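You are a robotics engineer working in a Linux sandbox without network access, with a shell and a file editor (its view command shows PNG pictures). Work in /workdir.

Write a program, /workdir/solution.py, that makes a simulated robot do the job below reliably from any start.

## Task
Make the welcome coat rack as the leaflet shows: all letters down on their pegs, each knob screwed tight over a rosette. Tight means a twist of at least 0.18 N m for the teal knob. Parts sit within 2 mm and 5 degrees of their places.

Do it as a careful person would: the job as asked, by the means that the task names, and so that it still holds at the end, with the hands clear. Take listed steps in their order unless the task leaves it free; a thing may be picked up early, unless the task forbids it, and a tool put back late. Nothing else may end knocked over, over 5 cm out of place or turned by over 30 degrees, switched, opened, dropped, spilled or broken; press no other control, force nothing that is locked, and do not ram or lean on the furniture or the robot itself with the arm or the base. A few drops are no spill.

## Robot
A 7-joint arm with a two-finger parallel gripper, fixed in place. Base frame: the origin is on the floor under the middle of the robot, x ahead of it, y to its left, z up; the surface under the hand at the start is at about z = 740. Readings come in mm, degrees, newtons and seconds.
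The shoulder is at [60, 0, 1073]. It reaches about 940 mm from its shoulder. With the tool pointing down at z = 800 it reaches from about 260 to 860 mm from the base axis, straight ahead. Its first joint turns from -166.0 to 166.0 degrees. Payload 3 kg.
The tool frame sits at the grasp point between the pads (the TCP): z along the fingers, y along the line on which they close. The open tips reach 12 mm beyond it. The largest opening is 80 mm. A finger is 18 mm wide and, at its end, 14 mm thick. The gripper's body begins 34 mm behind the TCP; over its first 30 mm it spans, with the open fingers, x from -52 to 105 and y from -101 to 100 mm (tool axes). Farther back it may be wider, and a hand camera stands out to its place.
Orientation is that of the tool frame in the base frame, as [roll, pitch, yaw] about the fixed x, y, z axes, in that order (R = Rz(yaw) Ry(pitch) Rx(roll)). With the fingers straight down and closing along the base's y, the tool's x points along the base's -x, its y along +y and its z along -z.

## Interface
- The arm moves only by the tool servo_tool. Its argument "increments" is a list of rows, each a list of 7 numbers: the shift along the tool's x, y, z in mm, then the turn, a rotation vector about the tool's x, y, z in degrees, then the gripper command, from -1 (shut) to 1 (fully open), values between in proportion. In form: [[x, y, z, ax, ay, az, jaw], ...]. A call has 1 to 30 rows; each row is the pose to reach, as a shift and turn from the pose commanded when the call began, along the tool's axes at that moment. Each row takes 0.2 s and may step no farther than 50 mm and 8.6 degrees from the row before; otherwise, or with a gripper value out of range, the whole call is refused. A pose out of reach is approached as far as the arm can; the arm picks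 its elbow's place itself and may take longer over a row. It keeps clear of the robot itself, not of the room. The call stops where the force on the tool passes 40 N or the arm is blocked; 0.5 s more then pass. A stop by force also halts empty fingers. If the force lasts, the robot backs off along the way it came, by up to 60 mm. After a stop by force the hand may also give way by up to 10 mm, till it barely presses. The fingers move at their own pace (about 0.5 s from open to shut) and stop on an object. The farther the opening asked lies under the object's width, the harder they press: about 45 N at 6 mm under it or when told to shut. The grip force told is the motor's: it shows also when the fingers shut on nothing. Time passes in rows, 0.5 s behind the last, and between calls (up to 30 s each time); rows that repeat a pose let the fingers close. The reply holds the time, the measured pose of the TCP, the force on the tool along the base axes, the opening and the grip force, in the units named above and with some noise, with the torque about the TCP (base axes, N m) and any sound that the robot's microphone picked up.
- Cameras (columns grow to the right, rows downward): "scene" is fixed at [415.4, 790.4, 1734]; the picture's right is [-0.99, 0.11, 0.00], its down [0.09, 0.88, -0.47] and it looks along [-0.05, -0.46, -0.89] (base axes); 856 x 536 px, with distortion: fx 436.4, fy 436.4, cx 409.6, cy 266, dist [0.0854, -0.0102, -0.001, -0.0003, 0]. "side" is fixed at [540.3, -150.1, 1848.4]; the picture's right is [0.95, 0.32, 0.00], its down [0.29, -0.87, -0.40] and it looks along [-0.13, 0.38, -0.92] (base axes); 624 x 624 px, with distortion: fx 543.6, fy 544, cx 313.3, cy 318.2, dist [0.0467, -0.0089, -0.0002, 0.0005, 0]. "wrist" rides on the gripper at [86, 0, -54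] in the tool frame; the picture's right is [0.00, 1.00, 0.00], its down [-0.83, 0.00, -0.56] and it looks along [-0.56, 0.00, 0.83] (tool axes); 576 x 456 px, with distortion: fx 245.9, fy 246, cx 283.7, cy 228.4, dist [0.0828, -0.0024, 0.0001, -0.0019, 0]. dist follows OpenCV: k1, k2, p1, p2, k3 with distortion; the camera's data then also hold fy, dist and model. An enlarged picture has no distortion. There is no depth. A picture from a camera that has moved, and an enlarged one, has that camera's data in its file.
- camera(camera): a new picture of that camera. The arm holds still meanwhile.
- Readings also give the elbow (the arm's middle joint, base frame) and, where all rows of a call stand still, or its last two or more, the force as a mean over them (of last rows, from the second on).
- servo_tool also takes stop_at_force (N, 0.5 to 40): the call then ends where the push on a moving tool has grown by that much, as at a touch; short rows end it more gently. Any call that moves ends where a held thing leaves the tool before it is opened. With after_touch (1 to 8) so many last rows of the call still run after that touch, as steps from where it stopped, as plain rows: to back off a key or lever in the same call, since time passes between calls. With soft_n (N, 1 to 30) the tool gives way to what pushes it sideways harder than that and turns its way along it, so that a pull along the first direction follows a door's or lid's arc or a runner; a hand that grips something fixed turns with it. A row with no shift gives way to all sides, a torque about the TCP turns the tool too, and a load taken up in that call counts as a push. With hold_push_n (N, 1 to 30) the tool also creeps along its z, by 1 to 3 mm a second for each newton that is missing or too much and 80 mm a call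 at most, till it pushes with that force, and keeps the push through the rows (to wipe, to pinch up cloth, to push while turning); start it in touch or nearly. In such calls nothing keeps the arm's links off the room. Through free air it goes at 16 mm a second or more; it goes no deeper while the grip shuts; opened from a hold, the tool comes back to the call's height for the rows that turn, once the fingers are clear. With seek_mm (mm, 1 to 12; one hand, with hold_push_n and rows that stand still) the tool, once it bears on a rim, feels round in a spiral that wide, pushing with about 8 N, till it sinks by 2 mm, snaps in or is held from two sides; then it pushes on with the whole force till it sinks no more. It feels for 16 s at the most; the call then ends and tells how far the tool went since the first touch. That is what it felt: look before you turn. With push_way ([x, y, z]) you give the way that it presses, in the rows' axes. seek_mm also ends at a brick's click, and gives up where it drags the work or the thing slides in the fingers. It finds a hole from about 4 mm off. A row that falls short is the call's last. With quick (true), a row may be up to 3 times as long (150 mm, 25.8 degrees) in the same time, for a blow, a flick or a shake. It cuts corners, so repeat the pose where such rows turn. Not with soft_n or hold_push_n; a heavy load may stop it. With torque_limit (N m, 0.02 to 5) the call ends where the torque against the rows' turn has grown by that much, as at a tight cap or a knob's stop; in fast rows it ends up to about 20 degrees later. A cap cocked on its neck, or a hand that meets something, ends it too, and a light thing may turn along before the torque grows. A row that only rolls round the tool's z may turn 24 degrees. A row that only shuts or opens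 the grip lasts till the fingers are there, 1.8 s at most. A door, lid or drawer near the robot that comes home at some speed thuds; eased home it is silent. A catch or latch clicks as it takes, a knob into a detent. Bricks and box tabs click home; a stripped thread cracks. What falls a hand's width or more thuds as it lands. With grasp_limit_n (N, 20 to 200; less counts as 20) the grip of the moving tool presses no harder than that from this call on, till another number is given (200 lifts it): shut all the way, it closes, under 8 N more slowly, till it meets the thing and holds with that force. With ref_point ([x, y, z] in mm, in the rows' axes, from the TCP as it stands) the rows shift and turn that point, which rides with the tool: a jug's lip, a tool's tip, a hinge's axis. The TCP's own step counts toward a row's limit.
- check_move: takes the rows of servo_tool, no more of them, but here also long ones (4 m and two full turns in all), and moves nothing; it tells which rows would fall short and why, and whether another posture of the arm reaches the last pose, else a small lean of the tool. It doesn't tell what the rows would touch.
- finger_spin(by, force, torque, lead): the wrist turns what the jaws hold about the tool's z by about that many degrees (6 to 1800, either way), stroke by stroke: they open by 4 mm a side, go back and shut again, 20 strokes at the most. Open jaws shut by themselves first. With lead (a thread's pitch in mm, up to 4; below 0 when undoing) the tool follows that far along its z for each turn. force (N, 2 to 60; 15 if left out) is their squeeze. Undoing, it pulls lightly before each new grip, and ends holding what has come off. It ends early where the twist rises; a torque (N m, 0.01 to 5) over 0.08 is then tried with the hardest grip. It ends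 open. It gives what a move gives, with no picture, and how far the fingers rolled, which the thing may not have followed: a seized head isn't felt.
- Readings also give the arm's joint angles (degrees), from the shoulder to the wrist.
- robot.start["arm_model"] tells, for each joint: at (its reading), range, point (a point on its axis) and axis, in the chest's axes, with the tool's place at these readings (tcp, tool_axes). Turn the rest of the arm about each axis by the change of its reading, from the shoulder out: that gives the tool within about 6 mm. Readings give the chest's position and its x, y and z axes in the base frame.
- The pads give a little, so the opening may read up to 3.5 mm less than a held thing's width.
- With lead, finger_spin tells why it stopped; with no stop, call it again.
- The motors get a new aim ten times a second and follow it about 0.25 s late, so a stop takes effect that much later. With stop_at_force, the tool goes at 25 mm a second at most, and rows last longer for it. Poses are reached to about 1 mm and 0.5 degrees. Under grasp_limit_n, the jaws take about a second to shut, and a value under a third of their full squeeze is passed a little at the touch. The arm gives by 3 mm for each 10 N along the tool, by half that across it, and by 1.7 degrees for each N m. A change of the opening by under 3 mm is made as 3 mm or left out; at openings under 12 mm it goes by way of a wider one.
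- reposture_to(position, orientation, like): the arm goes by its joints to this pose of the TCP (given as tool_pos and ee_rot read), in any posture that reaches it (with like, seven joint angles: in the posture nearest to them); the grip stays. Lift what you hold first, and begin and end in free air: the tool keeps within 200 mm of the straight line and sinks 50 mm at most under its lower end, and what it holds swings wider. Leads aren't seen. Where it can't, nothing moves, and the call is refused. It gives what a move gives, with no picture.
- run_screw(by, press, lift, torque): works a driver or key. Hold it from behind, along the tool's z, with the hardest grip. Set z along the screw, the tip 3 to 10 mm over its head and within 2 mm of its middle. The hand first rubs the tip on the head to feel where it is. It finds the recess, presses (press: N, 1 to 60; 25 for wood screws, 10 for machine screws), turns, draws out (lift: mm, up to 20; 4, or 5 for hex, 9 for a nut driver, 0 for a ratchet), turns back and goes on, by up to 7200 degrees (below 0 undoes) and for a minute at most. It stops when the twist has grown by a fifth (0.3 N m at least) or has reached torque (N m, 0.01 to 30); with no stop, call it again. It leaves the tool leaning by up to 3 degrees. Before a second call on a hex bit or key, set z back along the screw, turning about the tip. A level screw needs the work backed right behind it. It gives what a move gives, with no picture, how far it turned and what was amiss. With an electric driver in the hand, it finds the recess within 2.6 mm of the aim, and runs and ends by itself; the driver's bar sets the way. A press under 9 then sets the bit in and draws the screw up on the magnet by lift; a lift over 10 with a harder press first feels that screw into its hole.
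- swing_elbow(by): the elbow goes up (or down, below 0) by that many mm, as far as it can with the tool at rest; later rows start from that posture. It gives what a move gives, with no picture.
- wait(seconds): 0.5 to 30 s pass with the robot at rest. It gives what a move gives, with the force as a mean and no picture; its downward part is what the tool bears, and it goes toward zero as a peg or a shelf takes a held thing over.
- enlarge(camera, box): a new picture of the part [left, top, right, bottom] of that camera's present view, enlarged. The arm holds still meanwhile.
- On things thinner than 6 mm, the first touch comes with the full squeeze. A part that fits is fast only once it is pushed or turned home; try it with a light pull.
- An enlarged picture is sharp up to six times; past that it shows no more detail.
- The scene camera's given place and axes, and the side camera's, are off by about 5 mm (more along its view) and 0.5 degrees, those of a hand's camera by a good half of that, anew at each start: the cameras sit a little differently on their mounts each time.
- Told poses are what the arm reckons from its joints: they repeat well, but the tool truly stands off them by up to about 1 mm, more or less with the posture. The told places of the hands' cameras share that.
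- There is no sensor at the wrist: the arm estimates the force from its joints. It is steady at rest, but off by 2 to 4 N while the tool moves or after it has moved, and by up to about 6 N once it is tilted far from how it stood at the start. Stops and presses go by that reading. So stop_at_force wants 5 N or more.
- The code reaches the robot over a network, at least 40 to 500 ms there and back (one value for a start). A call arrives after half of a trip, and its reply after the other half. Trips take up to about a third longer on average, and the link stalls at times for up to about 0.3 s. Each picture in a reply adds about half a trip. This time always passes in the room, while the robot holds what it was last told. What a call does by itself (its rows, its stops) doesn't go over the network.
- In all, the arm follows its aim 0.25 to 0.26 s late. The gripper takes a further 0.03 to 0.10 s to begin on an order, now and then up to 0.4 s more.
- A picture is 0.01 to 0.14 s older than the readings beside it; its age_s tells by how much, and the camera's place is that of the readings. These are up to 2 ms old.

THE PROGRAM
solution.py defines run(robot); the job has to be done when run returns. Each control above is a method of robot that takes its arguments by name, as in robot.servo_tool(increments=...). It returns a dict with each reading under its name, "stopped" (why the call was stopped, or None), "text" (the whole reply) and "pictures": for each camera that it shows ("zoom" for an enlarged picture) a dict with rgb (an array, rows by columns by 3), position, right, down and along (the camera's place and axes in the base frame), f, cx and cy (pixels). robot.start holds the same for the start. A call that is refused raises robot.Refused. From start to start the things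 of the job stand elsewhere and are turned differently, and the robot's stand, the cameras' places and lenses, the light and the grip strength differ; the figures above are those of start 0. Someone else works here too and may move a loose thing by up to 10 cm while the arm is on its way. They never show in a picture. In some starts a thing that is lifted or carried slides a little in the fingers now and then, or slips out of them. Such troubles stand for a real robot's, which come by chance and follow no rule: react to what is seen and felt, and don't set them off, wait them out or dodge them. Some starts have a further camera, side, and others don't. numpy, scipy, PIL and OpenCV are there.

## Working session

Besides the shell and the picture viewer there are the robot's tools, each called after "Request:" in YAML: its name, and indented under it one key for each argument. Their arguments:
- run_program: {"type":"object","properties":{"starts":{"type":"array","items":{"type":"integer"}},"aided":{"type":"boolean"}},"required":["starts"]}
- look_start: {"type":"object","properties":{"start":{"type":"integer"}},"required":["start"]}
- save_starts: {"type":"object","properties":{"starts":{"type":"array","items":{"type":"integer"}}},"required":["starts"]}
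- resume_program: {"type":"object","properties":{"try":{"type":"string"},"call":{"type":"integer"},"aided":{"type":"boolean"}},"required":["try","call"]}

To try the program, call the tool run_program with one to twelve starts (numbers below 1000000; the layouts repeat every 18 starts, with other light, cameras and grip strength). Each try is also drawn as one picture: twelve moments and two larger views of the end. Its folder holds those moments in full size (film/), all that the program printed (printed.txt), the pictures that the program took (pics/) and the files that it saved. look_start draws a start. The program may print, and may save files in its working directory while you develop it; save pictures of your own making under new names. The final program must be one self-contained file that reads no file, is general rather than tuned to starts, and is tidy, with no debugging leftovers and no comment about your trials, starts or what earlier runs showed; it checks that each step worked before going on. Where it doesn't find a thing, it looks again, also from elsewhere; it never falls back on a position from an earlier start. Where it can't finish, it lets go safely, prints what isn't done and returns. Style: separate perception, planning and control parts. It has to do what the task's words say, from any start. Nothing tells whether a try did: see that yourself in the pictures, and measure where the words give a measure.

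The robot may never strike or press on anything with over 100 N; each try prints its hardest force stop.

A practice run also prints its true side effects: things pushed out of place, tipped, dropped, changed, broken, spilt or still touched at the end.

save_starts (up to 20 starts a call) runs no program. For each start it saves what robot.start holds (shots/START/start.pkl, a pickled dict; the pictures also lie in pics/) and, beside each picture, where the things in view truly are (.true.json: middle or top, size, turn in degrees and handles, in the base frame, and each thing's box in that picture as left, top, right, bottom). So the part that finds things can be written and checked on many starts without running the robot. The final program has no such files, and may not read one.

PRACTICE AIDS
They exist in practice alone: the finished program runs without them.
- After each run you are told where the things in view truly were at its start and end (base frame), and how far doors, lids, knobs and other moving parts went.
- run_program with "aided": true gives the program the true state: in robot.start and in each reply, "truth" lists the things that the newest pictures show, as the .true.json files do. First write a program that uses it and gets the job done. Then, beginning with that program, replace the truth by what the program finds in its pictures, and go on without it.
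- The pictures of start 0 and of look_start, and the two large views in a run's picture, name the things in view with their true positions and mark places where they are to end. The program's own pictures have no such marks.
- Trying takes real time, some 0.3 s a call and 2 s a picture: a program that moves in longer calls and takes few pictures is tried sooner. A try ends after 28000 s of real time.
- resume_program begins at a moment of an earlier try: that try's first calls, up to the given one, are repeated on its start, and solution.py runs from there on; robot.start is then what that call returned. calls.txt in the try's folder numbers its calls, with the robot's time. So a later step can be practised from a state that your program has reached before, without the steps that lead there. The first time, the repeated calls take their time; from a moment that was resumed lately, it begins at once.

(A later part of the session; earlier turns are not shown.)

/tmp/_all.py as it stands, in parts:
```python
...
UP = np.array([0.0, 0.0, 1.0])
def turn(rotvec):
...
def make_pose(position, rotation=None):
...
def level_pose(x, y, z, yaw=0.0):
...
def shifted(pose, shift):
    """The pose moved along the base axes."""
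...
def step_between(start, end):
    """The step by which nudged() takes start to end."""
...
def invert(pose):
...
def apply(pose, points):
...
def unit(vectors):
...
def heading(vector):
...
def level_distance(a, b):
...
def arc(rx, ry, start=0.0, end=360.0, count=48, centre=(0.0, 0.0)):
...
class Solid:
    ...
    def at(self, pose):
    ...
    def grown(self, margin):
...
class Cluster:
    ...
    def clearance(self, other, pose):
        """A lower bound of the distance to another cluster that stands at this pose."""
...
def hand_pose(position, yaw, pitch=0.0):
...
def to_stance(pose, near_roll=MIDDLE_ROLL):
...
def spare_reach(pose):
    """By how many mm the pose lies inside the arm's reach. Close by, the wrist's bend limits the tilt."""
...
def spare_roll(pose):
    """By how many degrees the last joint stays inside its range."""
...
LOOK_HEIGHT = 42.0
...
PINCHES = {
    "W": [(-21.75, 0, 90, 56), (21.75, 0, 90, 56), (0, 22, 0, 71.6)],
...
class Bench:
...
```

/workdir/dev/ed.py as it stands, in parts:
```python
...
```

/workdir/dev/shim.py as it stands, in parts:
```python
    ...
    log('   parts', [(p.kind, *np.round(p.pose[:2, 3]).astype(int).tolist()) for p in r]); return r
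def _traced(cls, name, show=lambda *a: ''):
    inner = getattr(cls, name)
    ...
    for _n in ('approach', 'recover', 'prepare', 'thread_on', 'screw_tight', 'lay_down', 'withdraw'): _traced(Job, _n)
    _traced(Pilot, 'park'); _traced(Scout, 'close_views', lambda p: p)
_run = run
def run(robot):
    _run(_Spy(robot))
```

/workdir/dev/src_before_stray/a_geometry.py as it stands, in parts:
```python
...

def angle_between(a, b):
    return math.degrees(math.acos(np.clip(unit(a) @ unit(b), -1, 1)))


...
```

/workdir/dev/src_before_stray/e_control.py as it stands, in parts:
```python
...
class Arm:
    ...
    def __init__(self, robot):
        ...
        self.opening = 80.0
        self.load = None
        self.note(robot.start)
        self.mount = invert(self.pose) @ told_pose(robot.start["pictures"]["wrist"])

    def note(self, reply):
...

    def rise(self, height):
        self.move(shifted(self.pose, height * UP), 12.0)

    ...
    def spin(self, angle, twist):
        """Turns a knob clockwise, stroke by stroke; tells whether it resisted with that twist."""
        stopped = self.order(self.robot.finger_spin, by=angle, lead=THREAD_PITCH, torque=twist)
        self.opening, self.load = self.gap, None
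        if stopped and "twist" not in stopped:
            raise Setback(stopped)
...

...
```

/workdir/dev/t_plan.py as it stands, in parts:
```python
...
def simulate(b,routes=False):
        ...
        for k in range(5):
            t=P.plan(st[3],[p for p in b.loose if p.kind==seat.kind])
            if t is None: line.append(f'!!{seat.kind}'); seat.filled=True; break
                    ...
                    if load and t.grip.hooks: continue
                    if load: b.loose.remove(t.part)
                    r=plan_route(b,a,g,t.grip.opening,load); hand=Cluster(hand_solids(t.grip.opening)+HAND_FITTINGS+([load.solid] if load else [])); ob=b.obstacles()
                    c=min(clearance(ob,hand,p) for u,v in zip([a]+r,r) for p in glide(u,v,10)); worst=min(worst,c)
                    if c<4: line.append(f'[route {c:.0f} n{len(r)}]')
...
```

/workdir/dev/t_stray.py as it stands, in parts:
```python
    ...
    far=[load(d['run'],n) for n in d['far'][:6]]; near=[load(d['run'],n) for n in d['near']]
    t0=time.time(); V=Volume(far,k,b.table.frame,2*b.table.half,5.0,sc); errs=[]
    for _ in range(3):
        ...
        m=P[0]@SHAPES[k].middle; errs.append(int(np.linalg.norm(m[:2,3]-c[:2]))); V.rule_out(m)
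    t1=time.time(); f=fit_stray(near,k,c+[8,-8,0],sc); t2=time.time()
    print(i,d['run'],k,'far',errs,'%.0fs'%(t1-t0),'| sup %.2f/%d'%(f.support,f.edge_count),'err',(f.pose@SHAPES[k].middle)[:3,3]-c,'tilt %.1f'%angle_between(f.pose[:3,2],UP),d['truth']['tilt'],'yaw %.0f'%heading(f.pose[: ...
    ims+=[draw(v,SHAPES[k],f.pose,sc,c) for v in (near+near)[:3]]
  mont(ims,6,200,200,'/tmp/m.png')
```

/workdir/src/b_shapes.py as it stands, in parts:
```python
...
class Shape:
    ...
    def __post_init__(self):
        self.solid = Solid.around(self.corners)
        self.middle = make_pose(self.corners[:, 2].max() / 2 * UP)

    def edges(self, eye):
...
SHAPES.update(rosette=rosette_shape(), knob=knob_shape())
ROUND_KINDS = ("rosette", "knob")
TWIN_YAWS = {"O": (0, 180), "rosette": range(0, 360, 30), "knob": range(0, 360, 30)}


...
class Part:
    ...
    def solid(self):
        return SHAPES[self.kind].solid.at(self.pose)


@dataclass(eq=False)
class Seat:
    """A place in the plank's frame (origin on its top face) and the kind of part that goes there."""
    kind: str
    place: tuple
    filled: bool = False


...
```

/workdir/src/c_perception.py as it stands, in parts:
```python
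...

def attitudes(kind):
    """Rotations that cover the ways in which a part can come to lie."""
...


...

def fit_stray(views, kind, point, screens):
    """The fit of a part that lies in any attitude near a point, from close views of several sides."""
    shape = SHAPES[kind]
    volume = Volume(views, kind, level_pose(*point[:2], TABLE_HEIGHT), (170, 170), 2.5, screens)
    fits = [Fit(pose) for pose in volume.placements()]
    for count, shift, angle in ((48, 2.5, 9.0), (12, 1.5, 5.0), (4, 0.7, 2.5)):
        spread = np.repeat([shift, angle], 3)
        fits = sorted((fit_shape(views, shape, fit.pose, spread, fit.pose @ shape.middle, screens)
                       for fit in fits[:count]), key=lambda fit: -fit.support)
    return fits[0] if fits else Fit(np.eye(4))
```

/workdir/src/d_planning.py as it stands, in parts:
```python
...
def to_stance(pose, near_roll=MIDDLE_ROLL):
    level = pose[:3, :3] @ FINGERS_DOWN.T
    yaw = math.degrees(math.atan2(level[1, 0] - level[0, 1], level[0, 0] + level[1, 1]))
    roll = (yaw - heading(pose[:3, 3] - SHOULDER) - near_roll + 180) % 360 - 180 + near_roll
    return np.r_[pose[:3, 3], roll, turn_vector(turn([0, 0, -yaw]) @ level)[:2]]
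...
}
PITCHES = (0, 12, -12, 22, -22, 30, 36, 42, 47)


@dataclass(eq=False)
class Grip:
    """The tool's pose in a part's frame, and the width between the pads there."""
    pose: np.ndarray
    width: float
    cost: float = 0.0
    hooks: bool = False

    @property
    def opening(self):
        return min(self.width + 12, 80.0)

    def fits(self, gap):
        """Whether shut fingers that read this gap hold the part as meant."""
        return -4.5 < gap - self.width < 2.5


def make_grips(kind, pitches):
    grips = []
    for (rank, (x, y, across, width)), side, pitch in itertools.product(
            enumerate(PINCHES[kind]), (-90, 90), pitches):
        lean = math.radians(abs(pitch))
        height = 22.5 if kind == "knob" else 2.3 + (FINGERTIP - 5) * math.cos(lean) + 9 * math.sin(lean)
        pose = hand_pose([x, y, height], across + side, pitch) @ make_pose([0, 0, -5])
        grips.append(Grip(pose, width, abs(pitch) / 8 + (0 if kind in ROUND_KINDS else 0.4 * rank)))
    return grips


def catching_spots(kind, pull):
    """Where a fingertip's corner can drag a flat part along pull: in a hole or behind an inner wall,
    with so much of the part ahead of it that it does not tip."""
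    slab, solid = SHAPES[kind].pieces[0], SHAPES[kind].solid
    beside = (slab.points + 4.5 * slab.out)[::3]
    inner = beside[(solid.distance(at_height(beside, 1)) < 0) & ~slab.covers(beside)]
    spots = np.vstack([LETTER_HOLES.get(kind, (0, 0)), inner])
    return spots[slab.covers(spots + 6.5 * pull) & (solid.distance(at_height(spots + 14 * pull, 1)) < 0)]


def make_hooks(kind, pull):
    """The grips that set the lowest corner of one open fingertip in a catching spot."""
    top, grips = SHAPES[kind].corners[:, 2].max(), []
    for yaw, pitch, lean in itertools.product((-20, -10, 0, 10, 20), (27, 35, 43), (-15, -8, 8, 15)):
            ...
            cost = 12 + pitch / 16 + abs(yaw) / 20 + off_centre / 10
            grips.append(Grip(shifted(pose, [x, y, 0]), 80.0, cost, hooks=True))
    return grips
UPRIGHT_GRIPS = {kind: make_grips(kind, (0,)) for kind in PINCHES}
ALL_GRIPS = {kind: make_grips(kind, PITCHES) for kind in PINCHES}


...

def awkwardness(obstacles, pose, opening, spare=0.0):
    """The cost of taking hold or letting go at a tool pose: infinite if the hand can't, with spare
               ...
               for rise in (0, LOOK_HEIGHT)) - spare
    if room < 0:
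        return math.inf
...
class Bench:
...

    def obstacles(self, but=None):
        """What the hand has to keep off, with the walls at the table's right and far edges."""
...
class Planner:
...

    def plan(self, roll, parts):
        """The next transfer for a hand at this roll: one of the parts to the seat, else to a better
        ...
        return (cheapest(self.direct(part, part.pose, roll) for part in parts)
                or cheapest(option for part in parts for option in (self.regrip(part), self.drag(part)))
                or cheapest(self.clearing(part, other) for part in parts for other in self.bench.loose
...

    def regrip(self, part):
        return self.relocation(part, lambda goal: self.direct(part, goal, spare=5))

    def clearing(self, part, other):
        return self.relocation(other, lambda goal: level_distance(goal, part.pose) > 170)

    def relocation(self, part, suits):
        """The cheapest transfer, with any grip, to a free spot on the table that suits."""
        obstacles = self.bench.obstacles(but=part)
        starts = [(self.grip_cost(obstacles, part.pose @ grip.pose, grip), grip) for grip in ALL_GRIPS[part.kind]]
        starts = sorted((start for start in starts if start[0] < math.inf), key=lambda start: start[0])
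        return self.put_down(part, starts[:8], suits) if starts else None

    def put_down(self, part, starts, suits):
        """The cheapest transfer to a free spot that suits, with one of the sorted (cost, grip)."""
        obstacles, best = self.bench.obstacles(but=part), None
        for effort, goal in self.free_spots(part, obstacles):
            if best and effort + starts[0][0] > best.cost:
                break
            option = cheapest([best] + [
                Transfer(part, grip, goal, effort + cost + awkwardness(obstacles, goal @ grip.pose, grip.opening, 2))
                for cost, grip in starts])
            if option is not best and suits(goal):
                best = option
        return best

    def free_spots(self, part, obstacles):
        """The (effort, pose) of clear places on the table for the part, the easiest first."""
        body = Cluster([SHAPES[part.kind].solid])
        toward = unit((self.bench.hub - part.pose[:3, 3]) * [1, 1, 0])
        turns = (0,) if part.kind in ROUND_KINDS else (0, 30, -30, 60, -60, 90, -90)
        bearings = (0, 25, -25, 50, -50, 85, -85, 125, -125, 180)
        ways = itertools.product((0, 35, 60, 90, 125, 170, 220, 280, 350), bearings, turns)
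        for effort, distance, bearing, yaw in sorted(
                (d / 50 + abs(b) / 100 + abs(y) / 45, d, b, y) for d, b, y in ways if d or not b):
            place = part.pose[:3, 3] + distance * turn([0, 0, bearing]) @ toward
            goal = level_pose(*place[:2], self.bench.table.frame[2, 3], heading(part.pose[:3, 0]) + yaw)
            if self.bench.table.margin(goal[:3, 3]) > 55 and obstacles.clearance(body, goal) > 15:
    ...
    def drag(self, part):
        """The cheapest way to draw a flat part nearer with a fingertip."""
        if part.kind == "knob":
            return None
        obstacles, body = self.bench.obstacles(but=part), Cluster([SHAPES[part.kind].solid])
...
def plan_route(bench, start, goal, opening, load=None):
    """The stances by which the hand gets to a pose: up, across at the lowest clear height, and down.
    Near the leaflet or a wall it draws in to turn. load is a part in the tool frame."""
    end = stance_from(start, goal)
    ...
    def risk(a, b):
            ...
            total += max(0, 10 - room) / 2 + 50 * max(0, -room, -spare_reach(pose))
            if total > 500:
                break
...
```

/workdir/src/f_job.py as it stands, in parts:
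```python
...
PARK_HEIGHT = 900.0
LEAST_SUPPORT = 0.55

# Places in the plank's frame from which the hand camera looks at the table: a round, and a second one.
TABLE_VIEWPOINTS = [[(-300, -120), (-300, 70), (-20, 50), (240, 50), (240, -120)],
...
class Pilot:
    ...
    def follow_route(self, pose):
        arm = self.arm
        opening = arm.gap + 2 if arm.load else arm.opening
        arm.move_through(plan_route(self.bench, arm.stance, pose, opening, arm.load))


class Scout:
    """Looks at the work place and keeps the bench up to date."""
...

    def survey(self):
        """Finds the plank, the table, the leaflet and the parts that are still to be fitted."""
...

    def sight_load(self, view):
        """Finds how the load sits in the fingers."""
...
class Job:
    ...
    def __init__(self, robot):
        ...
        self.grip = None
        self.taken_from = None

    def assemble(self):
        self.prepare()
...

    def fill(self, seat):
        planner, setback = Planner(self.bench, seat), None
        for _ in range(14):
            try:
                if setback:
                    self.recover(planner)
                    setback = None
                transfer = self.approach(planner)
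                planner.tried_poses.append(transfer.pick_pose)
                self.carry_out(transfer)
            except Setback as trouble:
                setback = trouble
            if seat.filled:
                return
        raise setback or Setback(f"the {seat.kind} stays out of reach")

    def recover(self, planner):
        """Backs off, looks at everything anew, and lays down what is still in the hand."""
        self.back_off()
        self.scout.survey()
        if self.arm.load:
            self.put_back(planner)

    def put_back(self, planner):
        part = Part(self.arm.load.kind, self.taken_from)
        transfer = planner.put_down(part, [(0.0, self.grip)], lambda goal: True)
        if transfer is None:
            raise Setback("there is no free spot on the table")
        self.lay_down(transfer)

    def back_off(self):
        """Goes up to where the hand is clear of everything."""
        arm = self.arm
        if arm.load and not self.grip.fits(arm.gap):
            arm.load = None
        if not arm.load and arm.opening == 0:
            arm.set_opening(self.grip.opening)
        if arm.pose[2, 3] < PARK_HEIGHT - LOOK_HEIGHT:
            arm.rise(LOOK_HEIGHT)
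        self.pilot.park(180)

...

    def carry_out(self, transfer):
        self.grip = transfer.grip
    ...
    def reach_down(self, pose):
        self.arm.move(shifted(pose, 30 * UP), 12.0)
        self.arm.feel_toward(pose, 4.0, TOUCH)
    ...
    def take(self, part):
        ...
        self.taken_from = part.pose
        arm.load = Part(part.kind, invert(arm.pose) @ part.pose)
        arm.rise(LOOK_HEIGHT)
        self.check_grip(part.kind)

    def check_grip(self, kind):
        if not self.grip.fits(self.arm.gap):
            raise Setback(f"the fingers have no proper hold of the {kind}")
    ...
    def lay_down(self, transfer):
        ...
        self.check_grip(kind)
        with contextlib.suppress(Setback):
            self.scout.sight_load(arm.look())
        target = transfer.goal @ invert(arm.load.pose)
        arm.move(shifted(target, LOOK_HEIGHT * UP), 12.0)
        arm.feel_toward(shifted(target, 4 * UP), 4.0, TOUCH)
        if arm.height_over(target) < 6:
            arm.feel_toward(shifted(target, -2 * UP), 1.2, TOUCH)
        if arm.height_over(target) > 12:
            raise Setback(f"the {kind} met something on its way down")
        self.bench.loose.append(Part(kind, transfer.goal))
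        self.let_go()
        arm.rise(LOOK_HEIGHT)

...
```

```bash
cd /workdir/dev && python3 - <<'E'
from ed import *
# ---------- geometry / shapes
sub(A,'''def angle_between(a, b):''','''def yaw_of(rotation):
    """The turn about the upright that is left of a rotation once its tilt is taken out."""
    return heading([rotation[0, 0] + rotation[1, 1], rotation[1, 0] - rotation[0, 1]])


def angle_between(a, b):''')
sub(B,'''ROUND_KINDS = ("rosette", "knob")
''','''ROUND_KINDS = ("rosette", "knob")
ONE_SIDED_KINDS = ("L", "rosette", "knob")
''')
sub(B,'''        return SHAPES[self.kind].solid.at(self.pose)
''','''        return SHAPES[self.kind].solid.at(self.pose)

    @property
    def middle(self):
        return (self.pose @ SHAPES[self.kind].middle)[:3, 3]

    @property
    def tilt(self):
        return angle_between(self.pose[:3, 2], UP)
''')
# ---------- perception
between(C,'def attitudes(kind):','def fit_stray(','''def stray_places(views, table, kind, known):
    """The points of the table near which a kind's colour shows, beside the known solids; best first."""
    top = Overhead(views, table.frame, 2 * table.half + 60, 3.0, [solid.grown(4) for solid in known])
    valid = top.seen & (table.margin(top.points) > 0).reshape(top.seen.shape)
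    found = top.matches(likeness(kind, top.tones) * valid, disc_stencil(24), 66, [0], 0.25, 70)
    return [pose[:3, 3] for _, pose in found]


def attitudes(kind):
    """Rotations that cover the ways in which a part can come to lie."""
    rotations = []
    for tilt in range(0, 181 if kind in ONE_SIDED_KINDS else 91, 30):
        count = max(round(12 * math.sin(math.radians(tilt))), 1)
        rotations += [turn([*axis, 0]) for axis in arc(tilt, tilt, count=count)]
    yaws = (0,) if kind in ROUND_KINDS else range(0, 360, 15)
    return [rotation @ turn([0, 0, yaw]) for rotation in rotations for yaw in yaws]


def colour_cells(views, kind, points, screens):
    """For each point in space, how much it looks like a kind of part in every view that shows it."""
    value, witnesses = np.ones(len(points)), np.zeros(len(points))
    for view in views:
        seen = value > 0.3
        seen[seen] = view.shows(points[seen], screens)
        value[seen] = np.minimum(value[seen], likeness(kind, view.tones(points[seen])))
        witnesses += seen
    return value * (value > 0.3) * (witnesses > 1)


def placements(views, kind, point, screens):
    """For each attitude, the pose near a point in which the part's bulk lies most on its colour;
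    best first."""
    grain, border = 2.5, 36
    places = np.moveaxis(np.mgrid[-90:90:grain, -90:90:grain, 1:70:grain], 0, -1) + [*point[:2], TABLE_HEIGHT]
    cells = colour_cells(views, kind, places.reshape(-1, 3), screens).reshape(places.shape[:3])
    anchors = np.random.default_rng(0).permutation(np.argwhere(cells > 0.5))[:6000]
    padded = np.pad(cells, border)
    strides, found = np.array(padded.strides) // padded.itemsize, []
    for rotation in attitudes(kind) if len(anchors) else []:
        bulk = SHAPES[kind].bulk @ rotation.T
        offsets = np.round((bulk - bulk[0]) / grain).astype(int)
        scores = padded.ravel()[((anchors + border) @ strides)[:, None] + offsets @ strides].mean(axis=1)
        found.append((scores.max(), make_pose(places[tuple(anchors[scores.argmax()])] - bulk[0], rotation)))
    return [pose for score, pose in sorted(found, key=lambda entry: -entry[0]) if score > 0.3]


''')
s=open(C).read(); s=s[:s.index('def fit_stray(')]+'''def fit_stray(views, kind, point, screens):
    """The fit of a part that lies in any attitude near a point, from close views of several sides."""
    shape, fits = SHAPES[kind], [Fit(pose) for pose in placements(views, kind, point, screens)]
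    for count, shift, angle in ((48, 2.5, 9.0), (12, 1.5, 5.0), (4, 0.7, 2.5)):
        spread = np.repeat([shift, angle], 3)
        fits = [fit_shape(views, shape, fit.pose, spread, fit.pose @ shape.middle, screens) for fit in fits[:count]]
        fits.sort(key=lambda fit: (0.4 - fit.support) * max(fit.edge_count, 100))
    return fits[0] if fits else Fit(np.eye(4))
'''; open(C,'w').write(s)

# ---------- planning
sub(D,'''    yaw = math.degrees(math.atan2(level[1, 0] - level[0, 1], level[0, 0] + level[1, 1]))
''','''    yaw = yaw_of(level)
''')
between(D,'def awkwardness(','    if room < 0:','''def backed_off(pose, distance):
    """The tool pose raised in such a way that the pads stay in their planes."""
    closing = pose[:3, 1]
    return shifted(pose, distance * unit(UP - closing[2] * closing))


def awkwardness(obstacles, pose, opening, spare=0.0):
    """The cost of taking hold or letting go at a tool pose: infinite if the hand can't, with spare
    mm of room left over."""
    hand, reach = hand_cluster(opening), spare_reach(pose) - 4 * spare
    if reach < 0 or (roll := spare_roll(pose) - 2 * spare) < 0:
        return math.inf
    if apply(pose, hand.corners)[:, 2].min() < TABLE_HEIGHT + min(spare, 0):
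        return math.inf
    room = min(clearance(obstacles, hand, backed_off(pose, rise)) for rise in (0, LOOK_HEIGHT)) - spare
''')
sub(D,'''    def obstacles(self, but=None):''','''    def fixtures(self):
        """All but the loose parts that can block a view."""
        return [LEAFLET.at(self.leaflet).grown(8), PLANK.solid.at(self.plank), *self.seated_solids()]

    def strays(self):
        """The loose parts that do not stand level on the table."""
        return [part for part in self.loose if part.tilt > 5 or part.pose[2, 3] > TABLE_HEIGHT + 5]

    def obstacles(self, but=None):''')
between(D,'    def plan(self, roll, parts):','                or cheapest(option for part in parts','''    def plan(self, roll):
        """The next transfer for a hand at this roll: a stray to the seat or the table, else a part to
        the seat, else to a better spot, else a neighbour out of its way. None if there is none."""
        self.endings = self.find_endings()
        parts, strays = [part for part in self.bench.loose if part.kind == self.seat.kind], self.bench.strays()
        return (cheapest(self.direct(part, part.pose, roll) for part in strays if part in parts)
                or cheapest(self.relocation(part) for part in strays)
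                or cheapest(self.direct(part, part.pose, roll) for part in parts)
''')
sub(D,'def relocation(self, part, suits):','def relocation(self, part, suits=None):')
sub(D,'def put_down(self, part, starts, suits):','def put_down(self, part, starts, suits=None):')
sub(D,'if option is not best and suits(goal):','if option is not best and (suits is None or suits(goal)):')
sub(D,'''        turns = (0,) if part.kind in ROUND_KINDS else (0, 30, -30, 60, -60, 90, -90)
''','''        turns = (0, 30, -30, 60, -60, 90, -90, 135, -135, 180)
''')
sub(D,'heading(part.pose[:3, 0]) + yaw)','yaw_of(part.pose) + yaw)')
sub(D,'''        if part.kind == "knob":
            return None''','''        if part.kind == "knob" or part.tilt > 5:
            return None''')
sub(D,'''Near the leaflet or a wall it draws in to turn. load is a part in the tool frame."""''','''Near the leaflet or a wall it draws in to turn. A load, in the tool frame, stays over the table."""''')
sub(D,'''            if total > 500:''','''            if load:
                total += max(0, 70 - bench.table.margin(pose[:3, 3])) / 8
            if total > 500:''')

# ---------- control
sub(E,'''        stopped = self.order(self.robot.finger_spin, by=angle, lead=THREAD_PITCH, torque=twist)
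        self.opening, self.load = self.gap, None
''','''        self.load = None
        stopped = self.order(self.robot.finger_spin, by=angle, lead=THREAD_PITCH, torque=twist)
        self.opening = self.gap
''')
sub(E,'''    def rise(self, height):
        self.move(shifted(self.pose, height * UP), 12.0)''','''    def rise(self, height):
        self.move(backed_off(self.pose, height), 12.0)''')

# ---------- job
sub(F,'''        opening = arm.gap + 2 if arm.load else arm.opening
        arm.move_through(plan_route(self.bench, arm.stance, pose, opening, arm.load))''','''        opening, pace = (arm.gap + 2, 22.0) if arm.load else (arm.opening, 40.0)
        arm.move_through(plan_route(self.bench, arm.stance, pose, opening, arm.load), pace)''')
between(F,'    def survey(self):','    def sight_load(','''    def survey(self, lead=None):
        """Finds the plank, the table, the leaflet and the parts that are still to be fitted. lead is a
        point near which a part may have fallen."""
        bench, views = self.bench, [self.locate_plank()]
        for viewpoints in TABLE_VIEWPOINTS:
            views += [self.look_down(apply(bench.plank, [x, y, 0])) for x, y in viewpoints]
            bench.table = bench.table or find_table(views, bench.plank)
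            bench.leaflet = find_leaflet(views, bench.plank)
            if bench.leaflet is None:
                continue
            bench.loose = []
            bench.loose = find_parts(views, bench.table, bench.fixtures(), self.missing_kinds())
            if not self.arm.load:
                self.find_strays(views, lead)
            if not self.missing_kinds():
                return
        if bench.leaflet is None:
            raise Setback("the leaflet can't be found")

    def missing_kinds(self):
        wanted = collections.Counter(seat.kind for seat in self.bench.seats if not seat.filled)
        known = collections.Counter(part.kind for part in [*self.bench.loose, self.arm.load] if part)
        return list((wanted - known).elements())

    def find_strays(self, views, lead):
        """Looks from close by for the missing parts: where the views show their colour, and at the lead."""
        bench = self.bench
        for kind in self.missing_kinds():
            known = [LEAFLET.at(bench.leaflet), *bench.seated_solids(), *bench.loose_solids()]
            places = stray_places(views, bench.table, kind, known)
            for point in places[:1] + ([] if lead is None else [lead]) + places[1:2]:
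                if self.examine(kind, point):
                    break

    def examine(self, kind, point):
        """Looks from several sides for an unknown part near a point; tells whether it was found."""
        bench, views = self.bench, []
        self.arm.opening = 80.0
        for pose in viewpoints(bench, point, self.arm.stance[3]):
            self.pilot.travel(pose)
            views.append(self.arm.look())
        fit = fit_stray(views, kind, point, bench.fixtures() + bench.loose_solids())
        if found := fit.support > LEAST_SUPPORT and fit.edge_count > 150:
            bench.loose.append(Part(kind, fit.pose))
        return found

    def sight(self, part, doubt=3.0):
        """Finds a loose part exactly, from close by; tells whether it lies as was thought."""
        screens = self.bench.fixtures() + self.bench.loose_solids(but=part)
        fit = fit_lying(self.arm.look(), part.kind, part.pose, doubt, screens)
        if fit.support > LEAST_SUPPORT:
            part.pose = nearest_twin(part.kind, fit.pose, part.pose)
        return fit.support > LEAST_SUPPORT

''')
between(F,'    def fill(self, seat):','    def carry_out(','''    def fill(self, seat):
        planner, setback, idle_rounds = Planner(self.bench, seat), None, 0
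        for _ in range(14):
            idle_rounds += 1
            try:
                if setback:
                    self.recover(planner)
                    setback = None
                transfer = self.approach(planner)
                planner.tried_poses.append(transfer.pick_pose)
                idle_rounds = 0
                self.carry_out(transfer)
            except Setback as trouble:
                setback = trouble
            if seat.filled:
                return
            if idle_rounds == 4:
                break
        raise setback or Setback(f"the {seat.kind} stays out of reach")

    def recover(self, planner):
        """Backs off, lays down what is still in the hand, and looks at everything anew."""
        self.back_off()
        with contextlib.suppress(Setback):
            self.put_back(planner)
        self.back_off()
        self.pilot.park(180)
        self.scout.survey(self.trouble_spot)
        self.put_back(planner)

    def back_off(self):
        """Goes up out of the work; fingers that have no proper hold open first."""
        arm = self.arm
        if arm.load and not self.grip.fits(arm.gap):
            arm.load = None
        if arm.pose[2, 3] < PARK_HEIGHT - 50:
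            self.trouble_spot = arm.pose[:3, 3]
        if not arm.load and self.grip and arm.opening < self.grip.opening:
            self.let_go()
        if arm.pose[2, 3] < self.bench.plank[2, 3] + LOOK_HEIGHT:
            arm.rise(LOOK_HEIGHT)

    def put_back(self, planner):
        if not self.arm.load:
            return
        transfer = planner.put_down(Part(self.arm.load.kind, self.taken_from), [(0.0, self.grip)])
        if transfer is None:
            raise Setback("there is no free spot on the table")
        self.lay_down(transfer)

    def approach(self, planner):
        """Brings the open hand over the next part to move, and returns the transfer for it."""
        bench = self.bench
        for _ in range(5):
            transfer = planner.plan(self.arm.stance[3])
            if transfer is None:
                raise Setback(f"no {planner.seat.kind} is within reach")
            part, planned = transfer.part, transfer.pick_pose
            self.arm.opening = transfer.grip.opening
            self.pilot.travel(backed_off(planned, LOOK_HEIGHT))
            if self.scout.sight(part):
                cost = awkwardness(bench.obstacles(but=part), transfer.pick_pose, transfer.grip.opening, -0.7)
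                if cost < math.inf and np.abs(step_between(planned, transfer.pick_pose)).max() < 10:
                    return transfer
            else:
                bench.loose.remove(part)
                if not self.scout.examine(part.kind, part.middle):
                    raise Setback(f"the {part.kind} is not where it was")
        raise Setback(f"the {planner.seat.kind} can't be made out")

''')
sub(F,'''        self.taken_from = None
''','''        self.taken_from = None
        self.trouble_spot = None
''')
sub(F,'self.arm.move(shifted(pose, 30 * UP), 12.0)','self.arm.move(backed_off(pose, 30), 12.0)')
sub(F,'''        arm.load = Part(part.kind, invert(arm.pose) @ part.pose)
        arm.rise(LOOK_HEIGHT)
        self.check_grip(part.kind)
''','''        arm.load = Part(part.kind, invert(arm.pose) @ part.pose)

    def lift(self):
        self.arm.rise(LOOK_HEIGHT)
        self.check_grip(self.arm.load.kind)
''')
sub(F,'''        else:
            self.lay_down(transfer)
''','''        else:
            self.lift()
            self.lay_down(transfer)
''')
sub(F,'''        arm = self.arm
        self.thread_on(seat, goal)
''','''        arm = self.arm
        on_thread = seat.kind == "knob" and level_distance(self.taken_from, self.bench.seat_pose(seat)) < 2.5
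        if not on_thread:
            self.lift()
            self.thread_on(seat, goal)
''')
between(F,'''        with contextlib.suppress(Setback):
            self.back_off()
            if arm.load:''','def run(robot):','''        with contextlib.suppress(Setback):
            self.back_off()
            self.put_back(Planner(self.bench, None))
        with contextlib.suppress(Setback):
            if arm.load:
                arm.feel_toward(shifted(arm.pose, (TABLE_HEIGHT - arm.pose[2, 3]) * UP), 4.0, TOUCH)
                self.let_go()
                arm.rise(LOOK_HEIGHT)
            self.pilot.park(180)


''')
s=open('shim.py').read()
s=s.replace("_traced(Scout, 'close_views', lambda p: p)","_traced(Scout, 'examine', lambda k, p: f'{k} {p}')")
s=s.replace("def _traced(cls","""_fs = fit_stray
def fit_stray(views, kind, *a):
    _state['quiet'] = True; f = _fs(views, kind, *a); _state['quiet'] = False; p = Part(kind, f.pose)
    log('   stray', kind, f'{f.support:.2f}/{f.edge_count}', p.middle, f'tilt {p.tilt:.1f} yaw {yaw_of(f.pose):.0f}'); return f
def _traced(cls""")
open('shim.py','w').write(s)
s=open('t_plan.py').read().replace("P.plan(st[3],[p for p in b.loose if p.kind==seat.kind])","P.plan(st[3])"); open('t_plan.py','w').write(s)
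s=open('t_stray.py').read()
a=s.index("    t0=time.time(); V="); b=s.index("    t1=time.time()")
s=s[:a]+"    t0=time.time(); errs=[int(np.linalg.norm(p[:2]-c[:2])) for p in stray_places(far,b.table,k,[LEAFLET.at(b.leaflet),*b.seated_solids(),*b.loose_solids()])][:4]\n"+s[b:]
s=s.replace("    ims+=[draw","""    if f.support>.5:
        part=Part(k,f.pose); b.loose.append(part); t0=time.time(); P=Planner(b,[s for s in b.seats if not s.filled and s.kind==k][0]); t=P.plan(180)
        up=[round(fit_lying(v,k,level_pose(*c[:2],740,yaw_of(f.pose)),3.0,sc).support,2) for v in near]
        print('     upright',up,'plan',t and (t.part is part,bool(t.seat),round(t.cost,1),to_stance(t.pick_pose).round(),to_stance(t.goal@t.grip.pose).round()),'%.0fs'%(time.time()-t0),flush=True)
    ims+=[draw""")
open('t_stray.py','w').write(s)
E
python3 t_stray.py '019*'
```

```text
0 019_start3 rosette far [12] 1s | sup 0.72/568 err [-0.38  0.49  0.27] tilt 0.5 0 yaw 6 36.0 4s
     upright [0.0, 0.0, 0.0] plan (True, True, np.float64(4.3), array([501., 255., 777., 171.,  -0.,  -0.]), array([432., 290., 777., 172.,  -0.,  -0.])) 0s
1 019_start3 rosette far [4, 169] 1s | sup 0.70/600 err [0.02 0.18 0.06] tilt 46.6 46 yaw 12 -123.0 4s
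     upright [np.float64(0.42), np.float64(0.38), np.float64(0.43)] plan (True, True, np.float64(4.8), array([652., 156., 767., 122.,  -1., -47.]), array([432., 290., 777., 172.,  -0.,  -0.])) 0s
2 019_start3 knob far [2] 1s | sup 0.87/423 err [0.33 0.65 0.34] tilt 0.3 0 yaw 9 133.0 4s
     upright [np.float64(0.29), np.float64(0.31), np.float64(0.23)] plan (True, True, np.float64(0.3), array([392., 310., 789., 156.,  -0.,  -0.]), array([329., 393., 800., 179.,  -0.,  -0.])) 0s
3 019_start3 knob far [234, 9] 1s | sup 0.73/461 err [ 0.38  0.92 -0.12] tilt 71.8 72 yaw -13 164.0 4s
     upright [np.float64(0.28), np.float64(0.26), np.float64(0.31)] plan (False, False, 4.0, array([807., 239., 767., 248.,  -0.,  22.]), array([783., 214., 767., 249.,  -0.,  22.])) 1s
4 019_start3 knob far [4, 299, 160] 0s | sup 0.72/367 err [-0.34 -0.08  0.19] tilt 179.0 180 yaw 11 73.0 4s
     upright [np.float64(0.35), np.float64(0.36), np.float64(0.35)] plan None 0s
5 019_start4 W far [16] 1s | sup 0.93/580 err [-0.18  0.66  0.2 ] tilt 0.2 0 yaw -36 -35.0 7s
     upright [np.float64(0.37), np.float64(0.33), np.float64(0.27)] plan (True, True, np.float64(4.9), array([253., 485., 777., 256.,  -0.,  -0.]), array([351., 549., 777., 253.,  -0.,  -0.])) 0s
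6 019_start4 L far [9, 163] 1s | sup 0.94/377 err [-0.22 -0.08  0.24] tilt 0.4 0 yaw -67 -67.0 5s
     upright [0.0, 0.0, 0.0] plan (True, False, 7.0, array([440., 458., 777., 242.,  -0.,   0.]), array([394., 296., 755., 191.,   0.,   0.])) 0s
7 019_start4 M far [17, 87, 218] 1s | sup 0.90/694 err [-0.43  0.21  0.52] tilt 27.8 28 yaw -106 -106.0 7s
     upright [np.float64(0.37), np.float64(0.36), np.float64(0.33)] plan (False, False, 1.5, array([628., 419., 768., 188.,   0.,  -0.]), array([637., 385., 768., 191.,   0.,  -0.])) 0s
8 019_start4 rosette far [3] 1s | sup 0.67/331 err [-0.24 -0.32  0.37] tilt 178.6 180 yaw -120 -119.0 4s
     upright [np.float64(0.5), np.float64(0.52), np.float64(0.43)] plan (False, True, np.float64(2.1), array([488., 162., 755., 192.,   0.,  -0.]), array([329., 464., 776., 180.,   0.,  -1.])) 0s
9 019_start4 rosette far [375, 3] 1s | sup 0.73/572 err [-0.11 -0.13  0.15] tilt 0.2 0 yaw 11 -169.0 4s
     upright [0.0, 0.0, 0.0] plan (True, True, np.float64(4.5), array([438., 327., 777., 195.,   0.,   0.]), array([329., 464., 776., 180.,   0.,  -1.])) 0s
10 019_start4 knob far [9] 1s | sup 0.84/352 err [-0.41 -0.26 -0.21] tilt 71.7 72 yaw 9 -103.0 4s
     upright [np.float64(0.31), np.float64(0.36), np.float64(0.35)] plan (True, False, np.float64(8.5), array([350., 405., 782.,  55.,  -0., -50.]), array([317., 344., 768., 356.,  -0.,  22.])) 1s
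11 019_start4 knob far [219, 8] 0s | sup 0.87/494 err [-0.06 -0.53  0.04] tilt 41.2 41 yaw 4 166.0 4s
     upright [np.float64(0.32), np.float64(0.27), np.float64(0.29)] plan (True, True, np.float64(2.0), array([521., 276., 790., 118.,  10., -40.]), array([329., 463., 800., 165.,  -0.,  -0.])) 0s
12 019_start4 knob far [4, 384, 177] 0s | sup 0.83/376 err [-0.41  0.37  0.01] tilt 179.7 180 yaw 0 -122.0 4s
     upright [np.float64(0.35), np.float64(0.41), np.float64(0.36)] plan None 0s
```

```bash
cd /workdir/dev && cat > t_why.py <<'E'
from t_stray import *
D=drops(sys.argv[1])
for i in map(int,sys.argv[2:]):
    d=D[i]; c=np.array(d['truth']['centre']); b=bench_at(d['run'],d['near'][0]); sc=screens_of(b); k=d['kind']
    f=fit_stray([load(d['run'],n) for n in d['near']],k,c,sc); ob=b.obstacles(); rows=[]
    for g in ALL_GRIPS[k]:
        p=f.pose@g.pose; h=hand_cluster(g.opening)
        v=(spare_reach(p),spare_roll(p),apply(p,h.corners)[:,2].min()-740,min(clearance(ob,h,backed_off(p,r)) for r in (0,42)))
        rows.append((min(v),v,to_stance(p).round(),g.pose[:3,3].round(),g.width))
    print(k,apply(invert(b.plank),c),'margin',b.table.margin(c))
    for r in sorted(rows,key=lambda r:-r[0])[:8]: print('  ',np.round(r[1],1),*r[2:])
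E
python3 t_why.py '019*' 3 7; python3 - <<'E'
import glob,re,collections,numpy as np
S=collections.defaultdict(list)
for f in glob.glob('/workdir/runs/01[1258]_*/log.txt'):
    L=open(f).read().split('\n')
    for i,l in enumerate(L):
        if l.startswith('>> carry_out'):
            j=i-1; v=[]
            while L[j].startswith('   fit'): v.append(float(L[j].split()[2].split('/')[0])); k=L[j].split()[1]; j-=1
            if v: S[k].append(max(v))
for k,v in S.items(): print(k,len(v),np.sort(v)[:8],np.median(v))
E
```

```text
knob [ 159.58 -172.06   -6.13] margin 29.99723667178364
   [155.1  -0.   -2.9  -3.3] [455.  91. 762.  73.  16.  24.] [-0. -4. 26.] 36.1
   [155.2  -2.   -3.3  -8.5] [455.  92. 761.  73.  16.  28.] [-0. -3. 26.] 36.1
   [154.3 134.4  -8.7   4.2] [453.  94. 760. 226.  26. -45.] [-1. -1. 27.] 36.1
   [154.5  -9.    2.9   2.2] [454.  92. 762.  67.   6.  25.] [-1. -4. 26.] 36.1
   [155.1 164.    1.8  -9.2] [454.  93. 760. 248.  -6. -50.] [-0. -2. 27.] 36.1
   [154.8 154.2   2.9 -10. ] [454.  93. 760. 241.   4. -50.] [-1. -2. 27.] 36.1
   [154.5 144.3  -3.1 -10.3] [454.  93. 760. 233.  15. -48.] [-1. -2. 27.] 36.1
   [154.7 -11.2   2.5  -7.3] [454.  92. 761.  68.   6.  30.] [-1. -3. 26.] 36.1
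M [-41.13  95.9   -0.78] margin 298.8934669276195
   [125.4   4.2   7.9  -0.1] [505. 508. 761. 385.  -0.  -2.] [-20.  -0.  18.] 56
   [100.6 142.8   6.8  -0.5] [505. 508. 760. 205.   0.  -6.] [-20.   0.  17.] 56
   [100.6   7.2   6.8  -0.5] [505. 508. 760. 385.  -0.   6.] [-20.  -0.  17.] 56
   [142.1   1.2   7.4  -0.9] [505. 508. 761. 385.  -0.  -8.] [-19.  -0.  18.] 56
   [ 66.7 140.2   4.5  -1.8] [505. 509. 759. 205.   0. -16.] [-21.   0.  16.] 56
   [156.9  -2.7   6.8  -1.6] [504. 507. 761. 385.  -0. -14.] [-19.  -0.  18.] 56
   [ 23.5 138.3   1.8  -3.2] [505. 509. 757. 205.   0. -28.] [-22.   0.  15.] 56
   [66.7  9.8  4.5 -5.8] [505. 509. 759. 385.  -0.  16.] [-21.  -0.  16.] 56
W 28 [0.63 0.7  0.7  0.73 0.76 0.8  0.8  0.81] 0.915
E 54 [0.74 0.75 0.76 0.77 0.78 0.79 0.8  0.81] 0.895
L 32 [0.64 0.7  0.73 0.73 0.75 0.75 0.75 0.75] 0.855
C 33 [0.64 0.66 0.69 0.73 0.73 0.76 0.77 0.78] 0.84
O 28 [0.59 0.76 0.84 0.86 0.86 0.87 0.88 0.88] 0.9
M 31 [0.69 0.76 0.77 0.79 0.79 0.82 0.82 0.83] 0.86
rosette 75 [0.65 0.65 0.66 0.66 0.67 0.67 0.68 0.68] 0.78
knob 69 [0.75 0.77 0.8  0.81 0.81 0.81 0.81 0.84] 0.88
```

```bash
cd /workdir/dev && python3 - <<'E'
from ed import *
between(D,'PITCHES = (0, 12','def catching_spots','''PITCHES = (0, 12, -12, 22, -22, 30, 36, 42, 47)
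STEEP_PITCHES = (-30, -36, 51)
SIDE_PITCHES = (90, -90, -128)


@dataclass(eq=False)
class Grip:
    """The tool's pose in a part's frame, the width between the pads there, and how wide they open.
    resting is how the part lies on the table when it is put down with this grip."""
    pose: np.ndarray
    width: float
    opening: float
    cost: float
    resting: np.ndarray = field(default_factory=lambda: np.eye(4))
    hooks: bool = False

    def fits(self, gap):
        """Whether shut fingers that read this gap hold the part as meant."""
        return -4.5 < gap - self.width < 2.5


def make_grips(kind, pitches, tight=False):
    """The grips at these pitches. Those for tight places are shallower and open less; those from the
    side or from below put the part down on its side."""
    shape, grips = SHAPES[kind], []
    for (rank, (x, y, across, width)), side, pitch in itertools.product(
            enumerate(PINCHES[kind]), (-90, 90), pitches):
        lean = math.radians(abs(pitch))
        height = 2.3 + 0.28 * shape.height * tight + (FINGERTIP - 5) * abs(math.cos(lean)) + 9 * math.sin(lean)
        height = 22.5 + 3 * tight if kind == "knob" else height if abs(pitch) < 90 else shape.height - height
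        grip = Grip(hand_pose([x, y, height], across + side, pitch) @ make_pose([0, 0, -5]), width,
                    min(width + (7 if tight else 12), 80.0),
                    abs(pitch) / 8 + 3 * tight + (0 if kind in ROUND_KINDS else 0.4 * rank))
        if abs(pitch) >= 90:
            grip.resting[:3, :3] = turn(-math.copysign(90, pitch) * grip.pose[:3, 1])
            grip.resting[2, 3] = -apply(grip.resting, shape.corners)[:, 2].min()
            grip.cost += apply(grip.resting, shape.bulk)[:, 2].mean() / 4
        grips.append(grip)
    return grips


''')
sub(D,'top, grips = SHAPES[kind].corners[:, 2].max(), []','top, grips = SHAPES[kind].height, []')
sub(D,'80.0, cost, hooks=True)','80.0, 80.0, cost, hooks=True)')
sub(B,'''        self.middle = make_pose(self.corners[:, 2].max() / 2 * UP)
''','''        self.height = self.corners[:, 2].max()
        self.middle = make_pose(self.height / 2 * UP)
''')
sub(D,'''ALL_GRIPS = {kind: make_grips(kind, PITCHES) for kind in PINCHES}
''','''PITCHED_GRIPS = {kind: make_grips(kind, PITCHES) for kind in PINCHES}
RIGHTING_GRIPS = {kind: [grip for tight in (False, True) for grip in make_grips(kind, PITCHES + STEEP_PITCHES, tight)]
                  for kind in PINCHES}
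SIDE_GRIPS = {kind: make_grips(kind, SIDE_PITCHES) for kind in PINCHES}
''')
sub(D,'cheapest(self.relocation(part) for part in strays)','cheapest(self.rescue(part) for part in strays)')
between(D,'    def regrip(self, part):','    def free_spots(','''    def regrip(self, part):
        return self.relocation(part, PITCHED_GRIPS, lambda goal: self.direct(part, goal, spare=5))

    def clearing(self, part, other):
        return self.relocation(other, PITCHED_GRIPS, lambda goal: level_distance(goal, part.pose) > 170)

    def rescue(self, part):
        """The transfer that stands a stray on the table, else one that lays it on its side so that
        the next can."""
        return (self.relocation(part, RIGHTING_GRIPS)
                or self.relocation(part, SIDE_GRIPS, lambda goal: len(self.holds(part, goal, RIGHTING_GRIPS)) > 1))

    def holds(self, part, pose, grips):
        """The (cost, grip) of the grips that can take the part if it lies at this pose, cheapest first."""
        obstacles = self.bench.obstacles(but=part)
        holds = [(self.grip_cost(obstacles, pose @ grip.pose, grip), grip) for grip in grips[part.kind]]
        return sorted((hold for hold in holds if hold[0] < math.inf), key=lambda hold: hold[0])

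    def relocation(self, part, grips, suits=None):
        holds = self.holds(part, part.pose, grips)
        return self.put_down(part, holds[:8], suits) if holds else None

    def put_down(self, part, holds, suits=None):
        """The cheapest transfer, with one of the holds, to a free spot on the table that suits."""
        obstacles, best = self.bench.obstacles(but=part), None
        for effort, spot in self.free_spots(part, obstacles):
            if best and effort + holds[0][0] > best.cost:
                break
            option = cheapest([best] + [
                Transfer(part, grip, spot @ grip.resting,
                         effort + cost + awkwardness(obstacles, spot @ grip.resting @ grip.pose, grip.opening, 2))
                for cost, grip in holds])
            if option is not best and (suits is None or suits(option.goal)):
                best = option
        return best

''')
sub(F,'''        bench = self.bench
        for _ in range(5):''','''        bench, examined = self.bench, None
        for _ in range(5):''')
sub(F,'''            if self.scout.sight(part):
''','''            if part is examined or self.scout.sight(part):
''')
sub(F,'''                if not self.scout.examine(part.kind, part.middle):
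''','''                examined = self.scout.examine(part.kind, part.middle)
                if examined is None:
''')
sub(F,'''        """Looks from several sides for an unknown part near a point; tells whether it was found."""''','''        """Looks from several sides for an unknown part near a point, and returns it if it is there."""''')
sub(F,'''        if found := fit.support > LEAST_SUPPORT and fit.edge_count > 150:
            bench.loose.append(Part(kind, fit.pose))
        return found
''','''        if fit.support < LEAST_SUPPORT or fit.edge_count < 150:
            return None
        bench.loose.append(Part(kind, fit.pose))
        return bench.loose[-1]
''')
sub(F,'''        if fit.support > LEAST_SUPPORT:
            part.pose = nearest_twin(part.kind, fit.pose, part.pose)
        return fit.support > LEAST_SUPPORT
''','''        if fit.support > SURE_SUPPORT:
            part.pose = nearest_twin(part.kind, fit.pose, part.pose)
        return fit.support > SURE_SUPPORT
''')
sub(F,'LEAST_SUPPORT = 0.55\n','LEAST_SUPPORT = 0.55\nSURE_SUPPORT = 0.62\n')
s=open('t_why.py').read().replace('ALL_GRIPS','RIGHTING_GRIPS'); open('t_why.py','w').write(s)
s=open('t_stray.py').read().replace("t=P.plan(180)","t=P.plan(180); t2=t and not t.seat and (setattr(part,'pose',t.goal) or P.plan(180)); part.pose=f.pose").replace(".round()),'%.0fs'",".round(),t.grip.opening-t.grip.width),t2 and (t2.part is part,bool(t2.seat),round(t2.cost,1),to_stance(t2.part.pose@t2.grip.pose)[3:].round()),'%.0fs'").replace("'upright',","").replace("'     upright',up,","'    ',")
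open('t_stray.py','w').write(s)
E
grep -n ALL_GRIPS ../src/*.py; python3 t_stray.py '019*' 3 4 7 8 10 12
```

```text
3 019_start3 knob far [234, 9] 1s | sup 0.73/461 err [ 0.38  0.92 -0.12] tilt 71.8 72 yaw -13 164.0 4s
     plan (True, False, 7.6, array([454.,  93., 761., 243.,   2., -36.]), array([460., 125., 766., 238.,  -0.,  36.]), 12.0) (True, True, np.float64(0.1), array([192.,  57., -44.])) 1s
4 019_start3 knob far [4, 299, 160] 1s | sup 0.72/367 err [-0.34 -0.08  0.19] tilt 179.0 180 yaw 11 73.0 4s
     plan None None 1s
7 019_start4 M far [17, 87, 218] 1s | sup 0.90/694 err [-0.43  0.21  0.52] tilt 27.8 28 yaw -106 -106.0 8s
     plan (True, False, 9.9, array([505., 511., 763., 205.,   0., -16.]), array([573., 501., 761., 179.,  -0.,  12.]), 7) (True, True, np.float64(2.4), array([205.,   0., -28.])) 0s
8 019_start4 rosette far [3] 1s | sup 0.67/331 err [-0.24 -0.32  0.37] tilt 178.6 180 yaw -120 -119.0 4s
     plan (False, True, np.float64(2.1), array([488., 162., 755., 192.,   0.,  -0.]), array([329., 464., 776., 180.,   0.,  -1.]), 12.0) False 0s
10 019_start4 knob far [9] 1s | sup 0.84/352 err [-0.41 -0.26 -0.21] tilt 71.7 72 yaw 9 -103.0 4s
     plan (True, False, np.float64(8.5), array([350., 405., 782.,  55.,  -0., -50.]), array([317., 344., 768., 356.,  -0.,  22.]), 12.0) (False, True, np.float64(0.2), array([175.,   0.,  -0.])) 1s
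12 019_start4 knob far [4, 384, 177] 0s | sup 0.83/376 err [-0.41  0.37  0.01] tilt 179.7 180 yaw 0 -122.0 4s
     plan None None 0s
```

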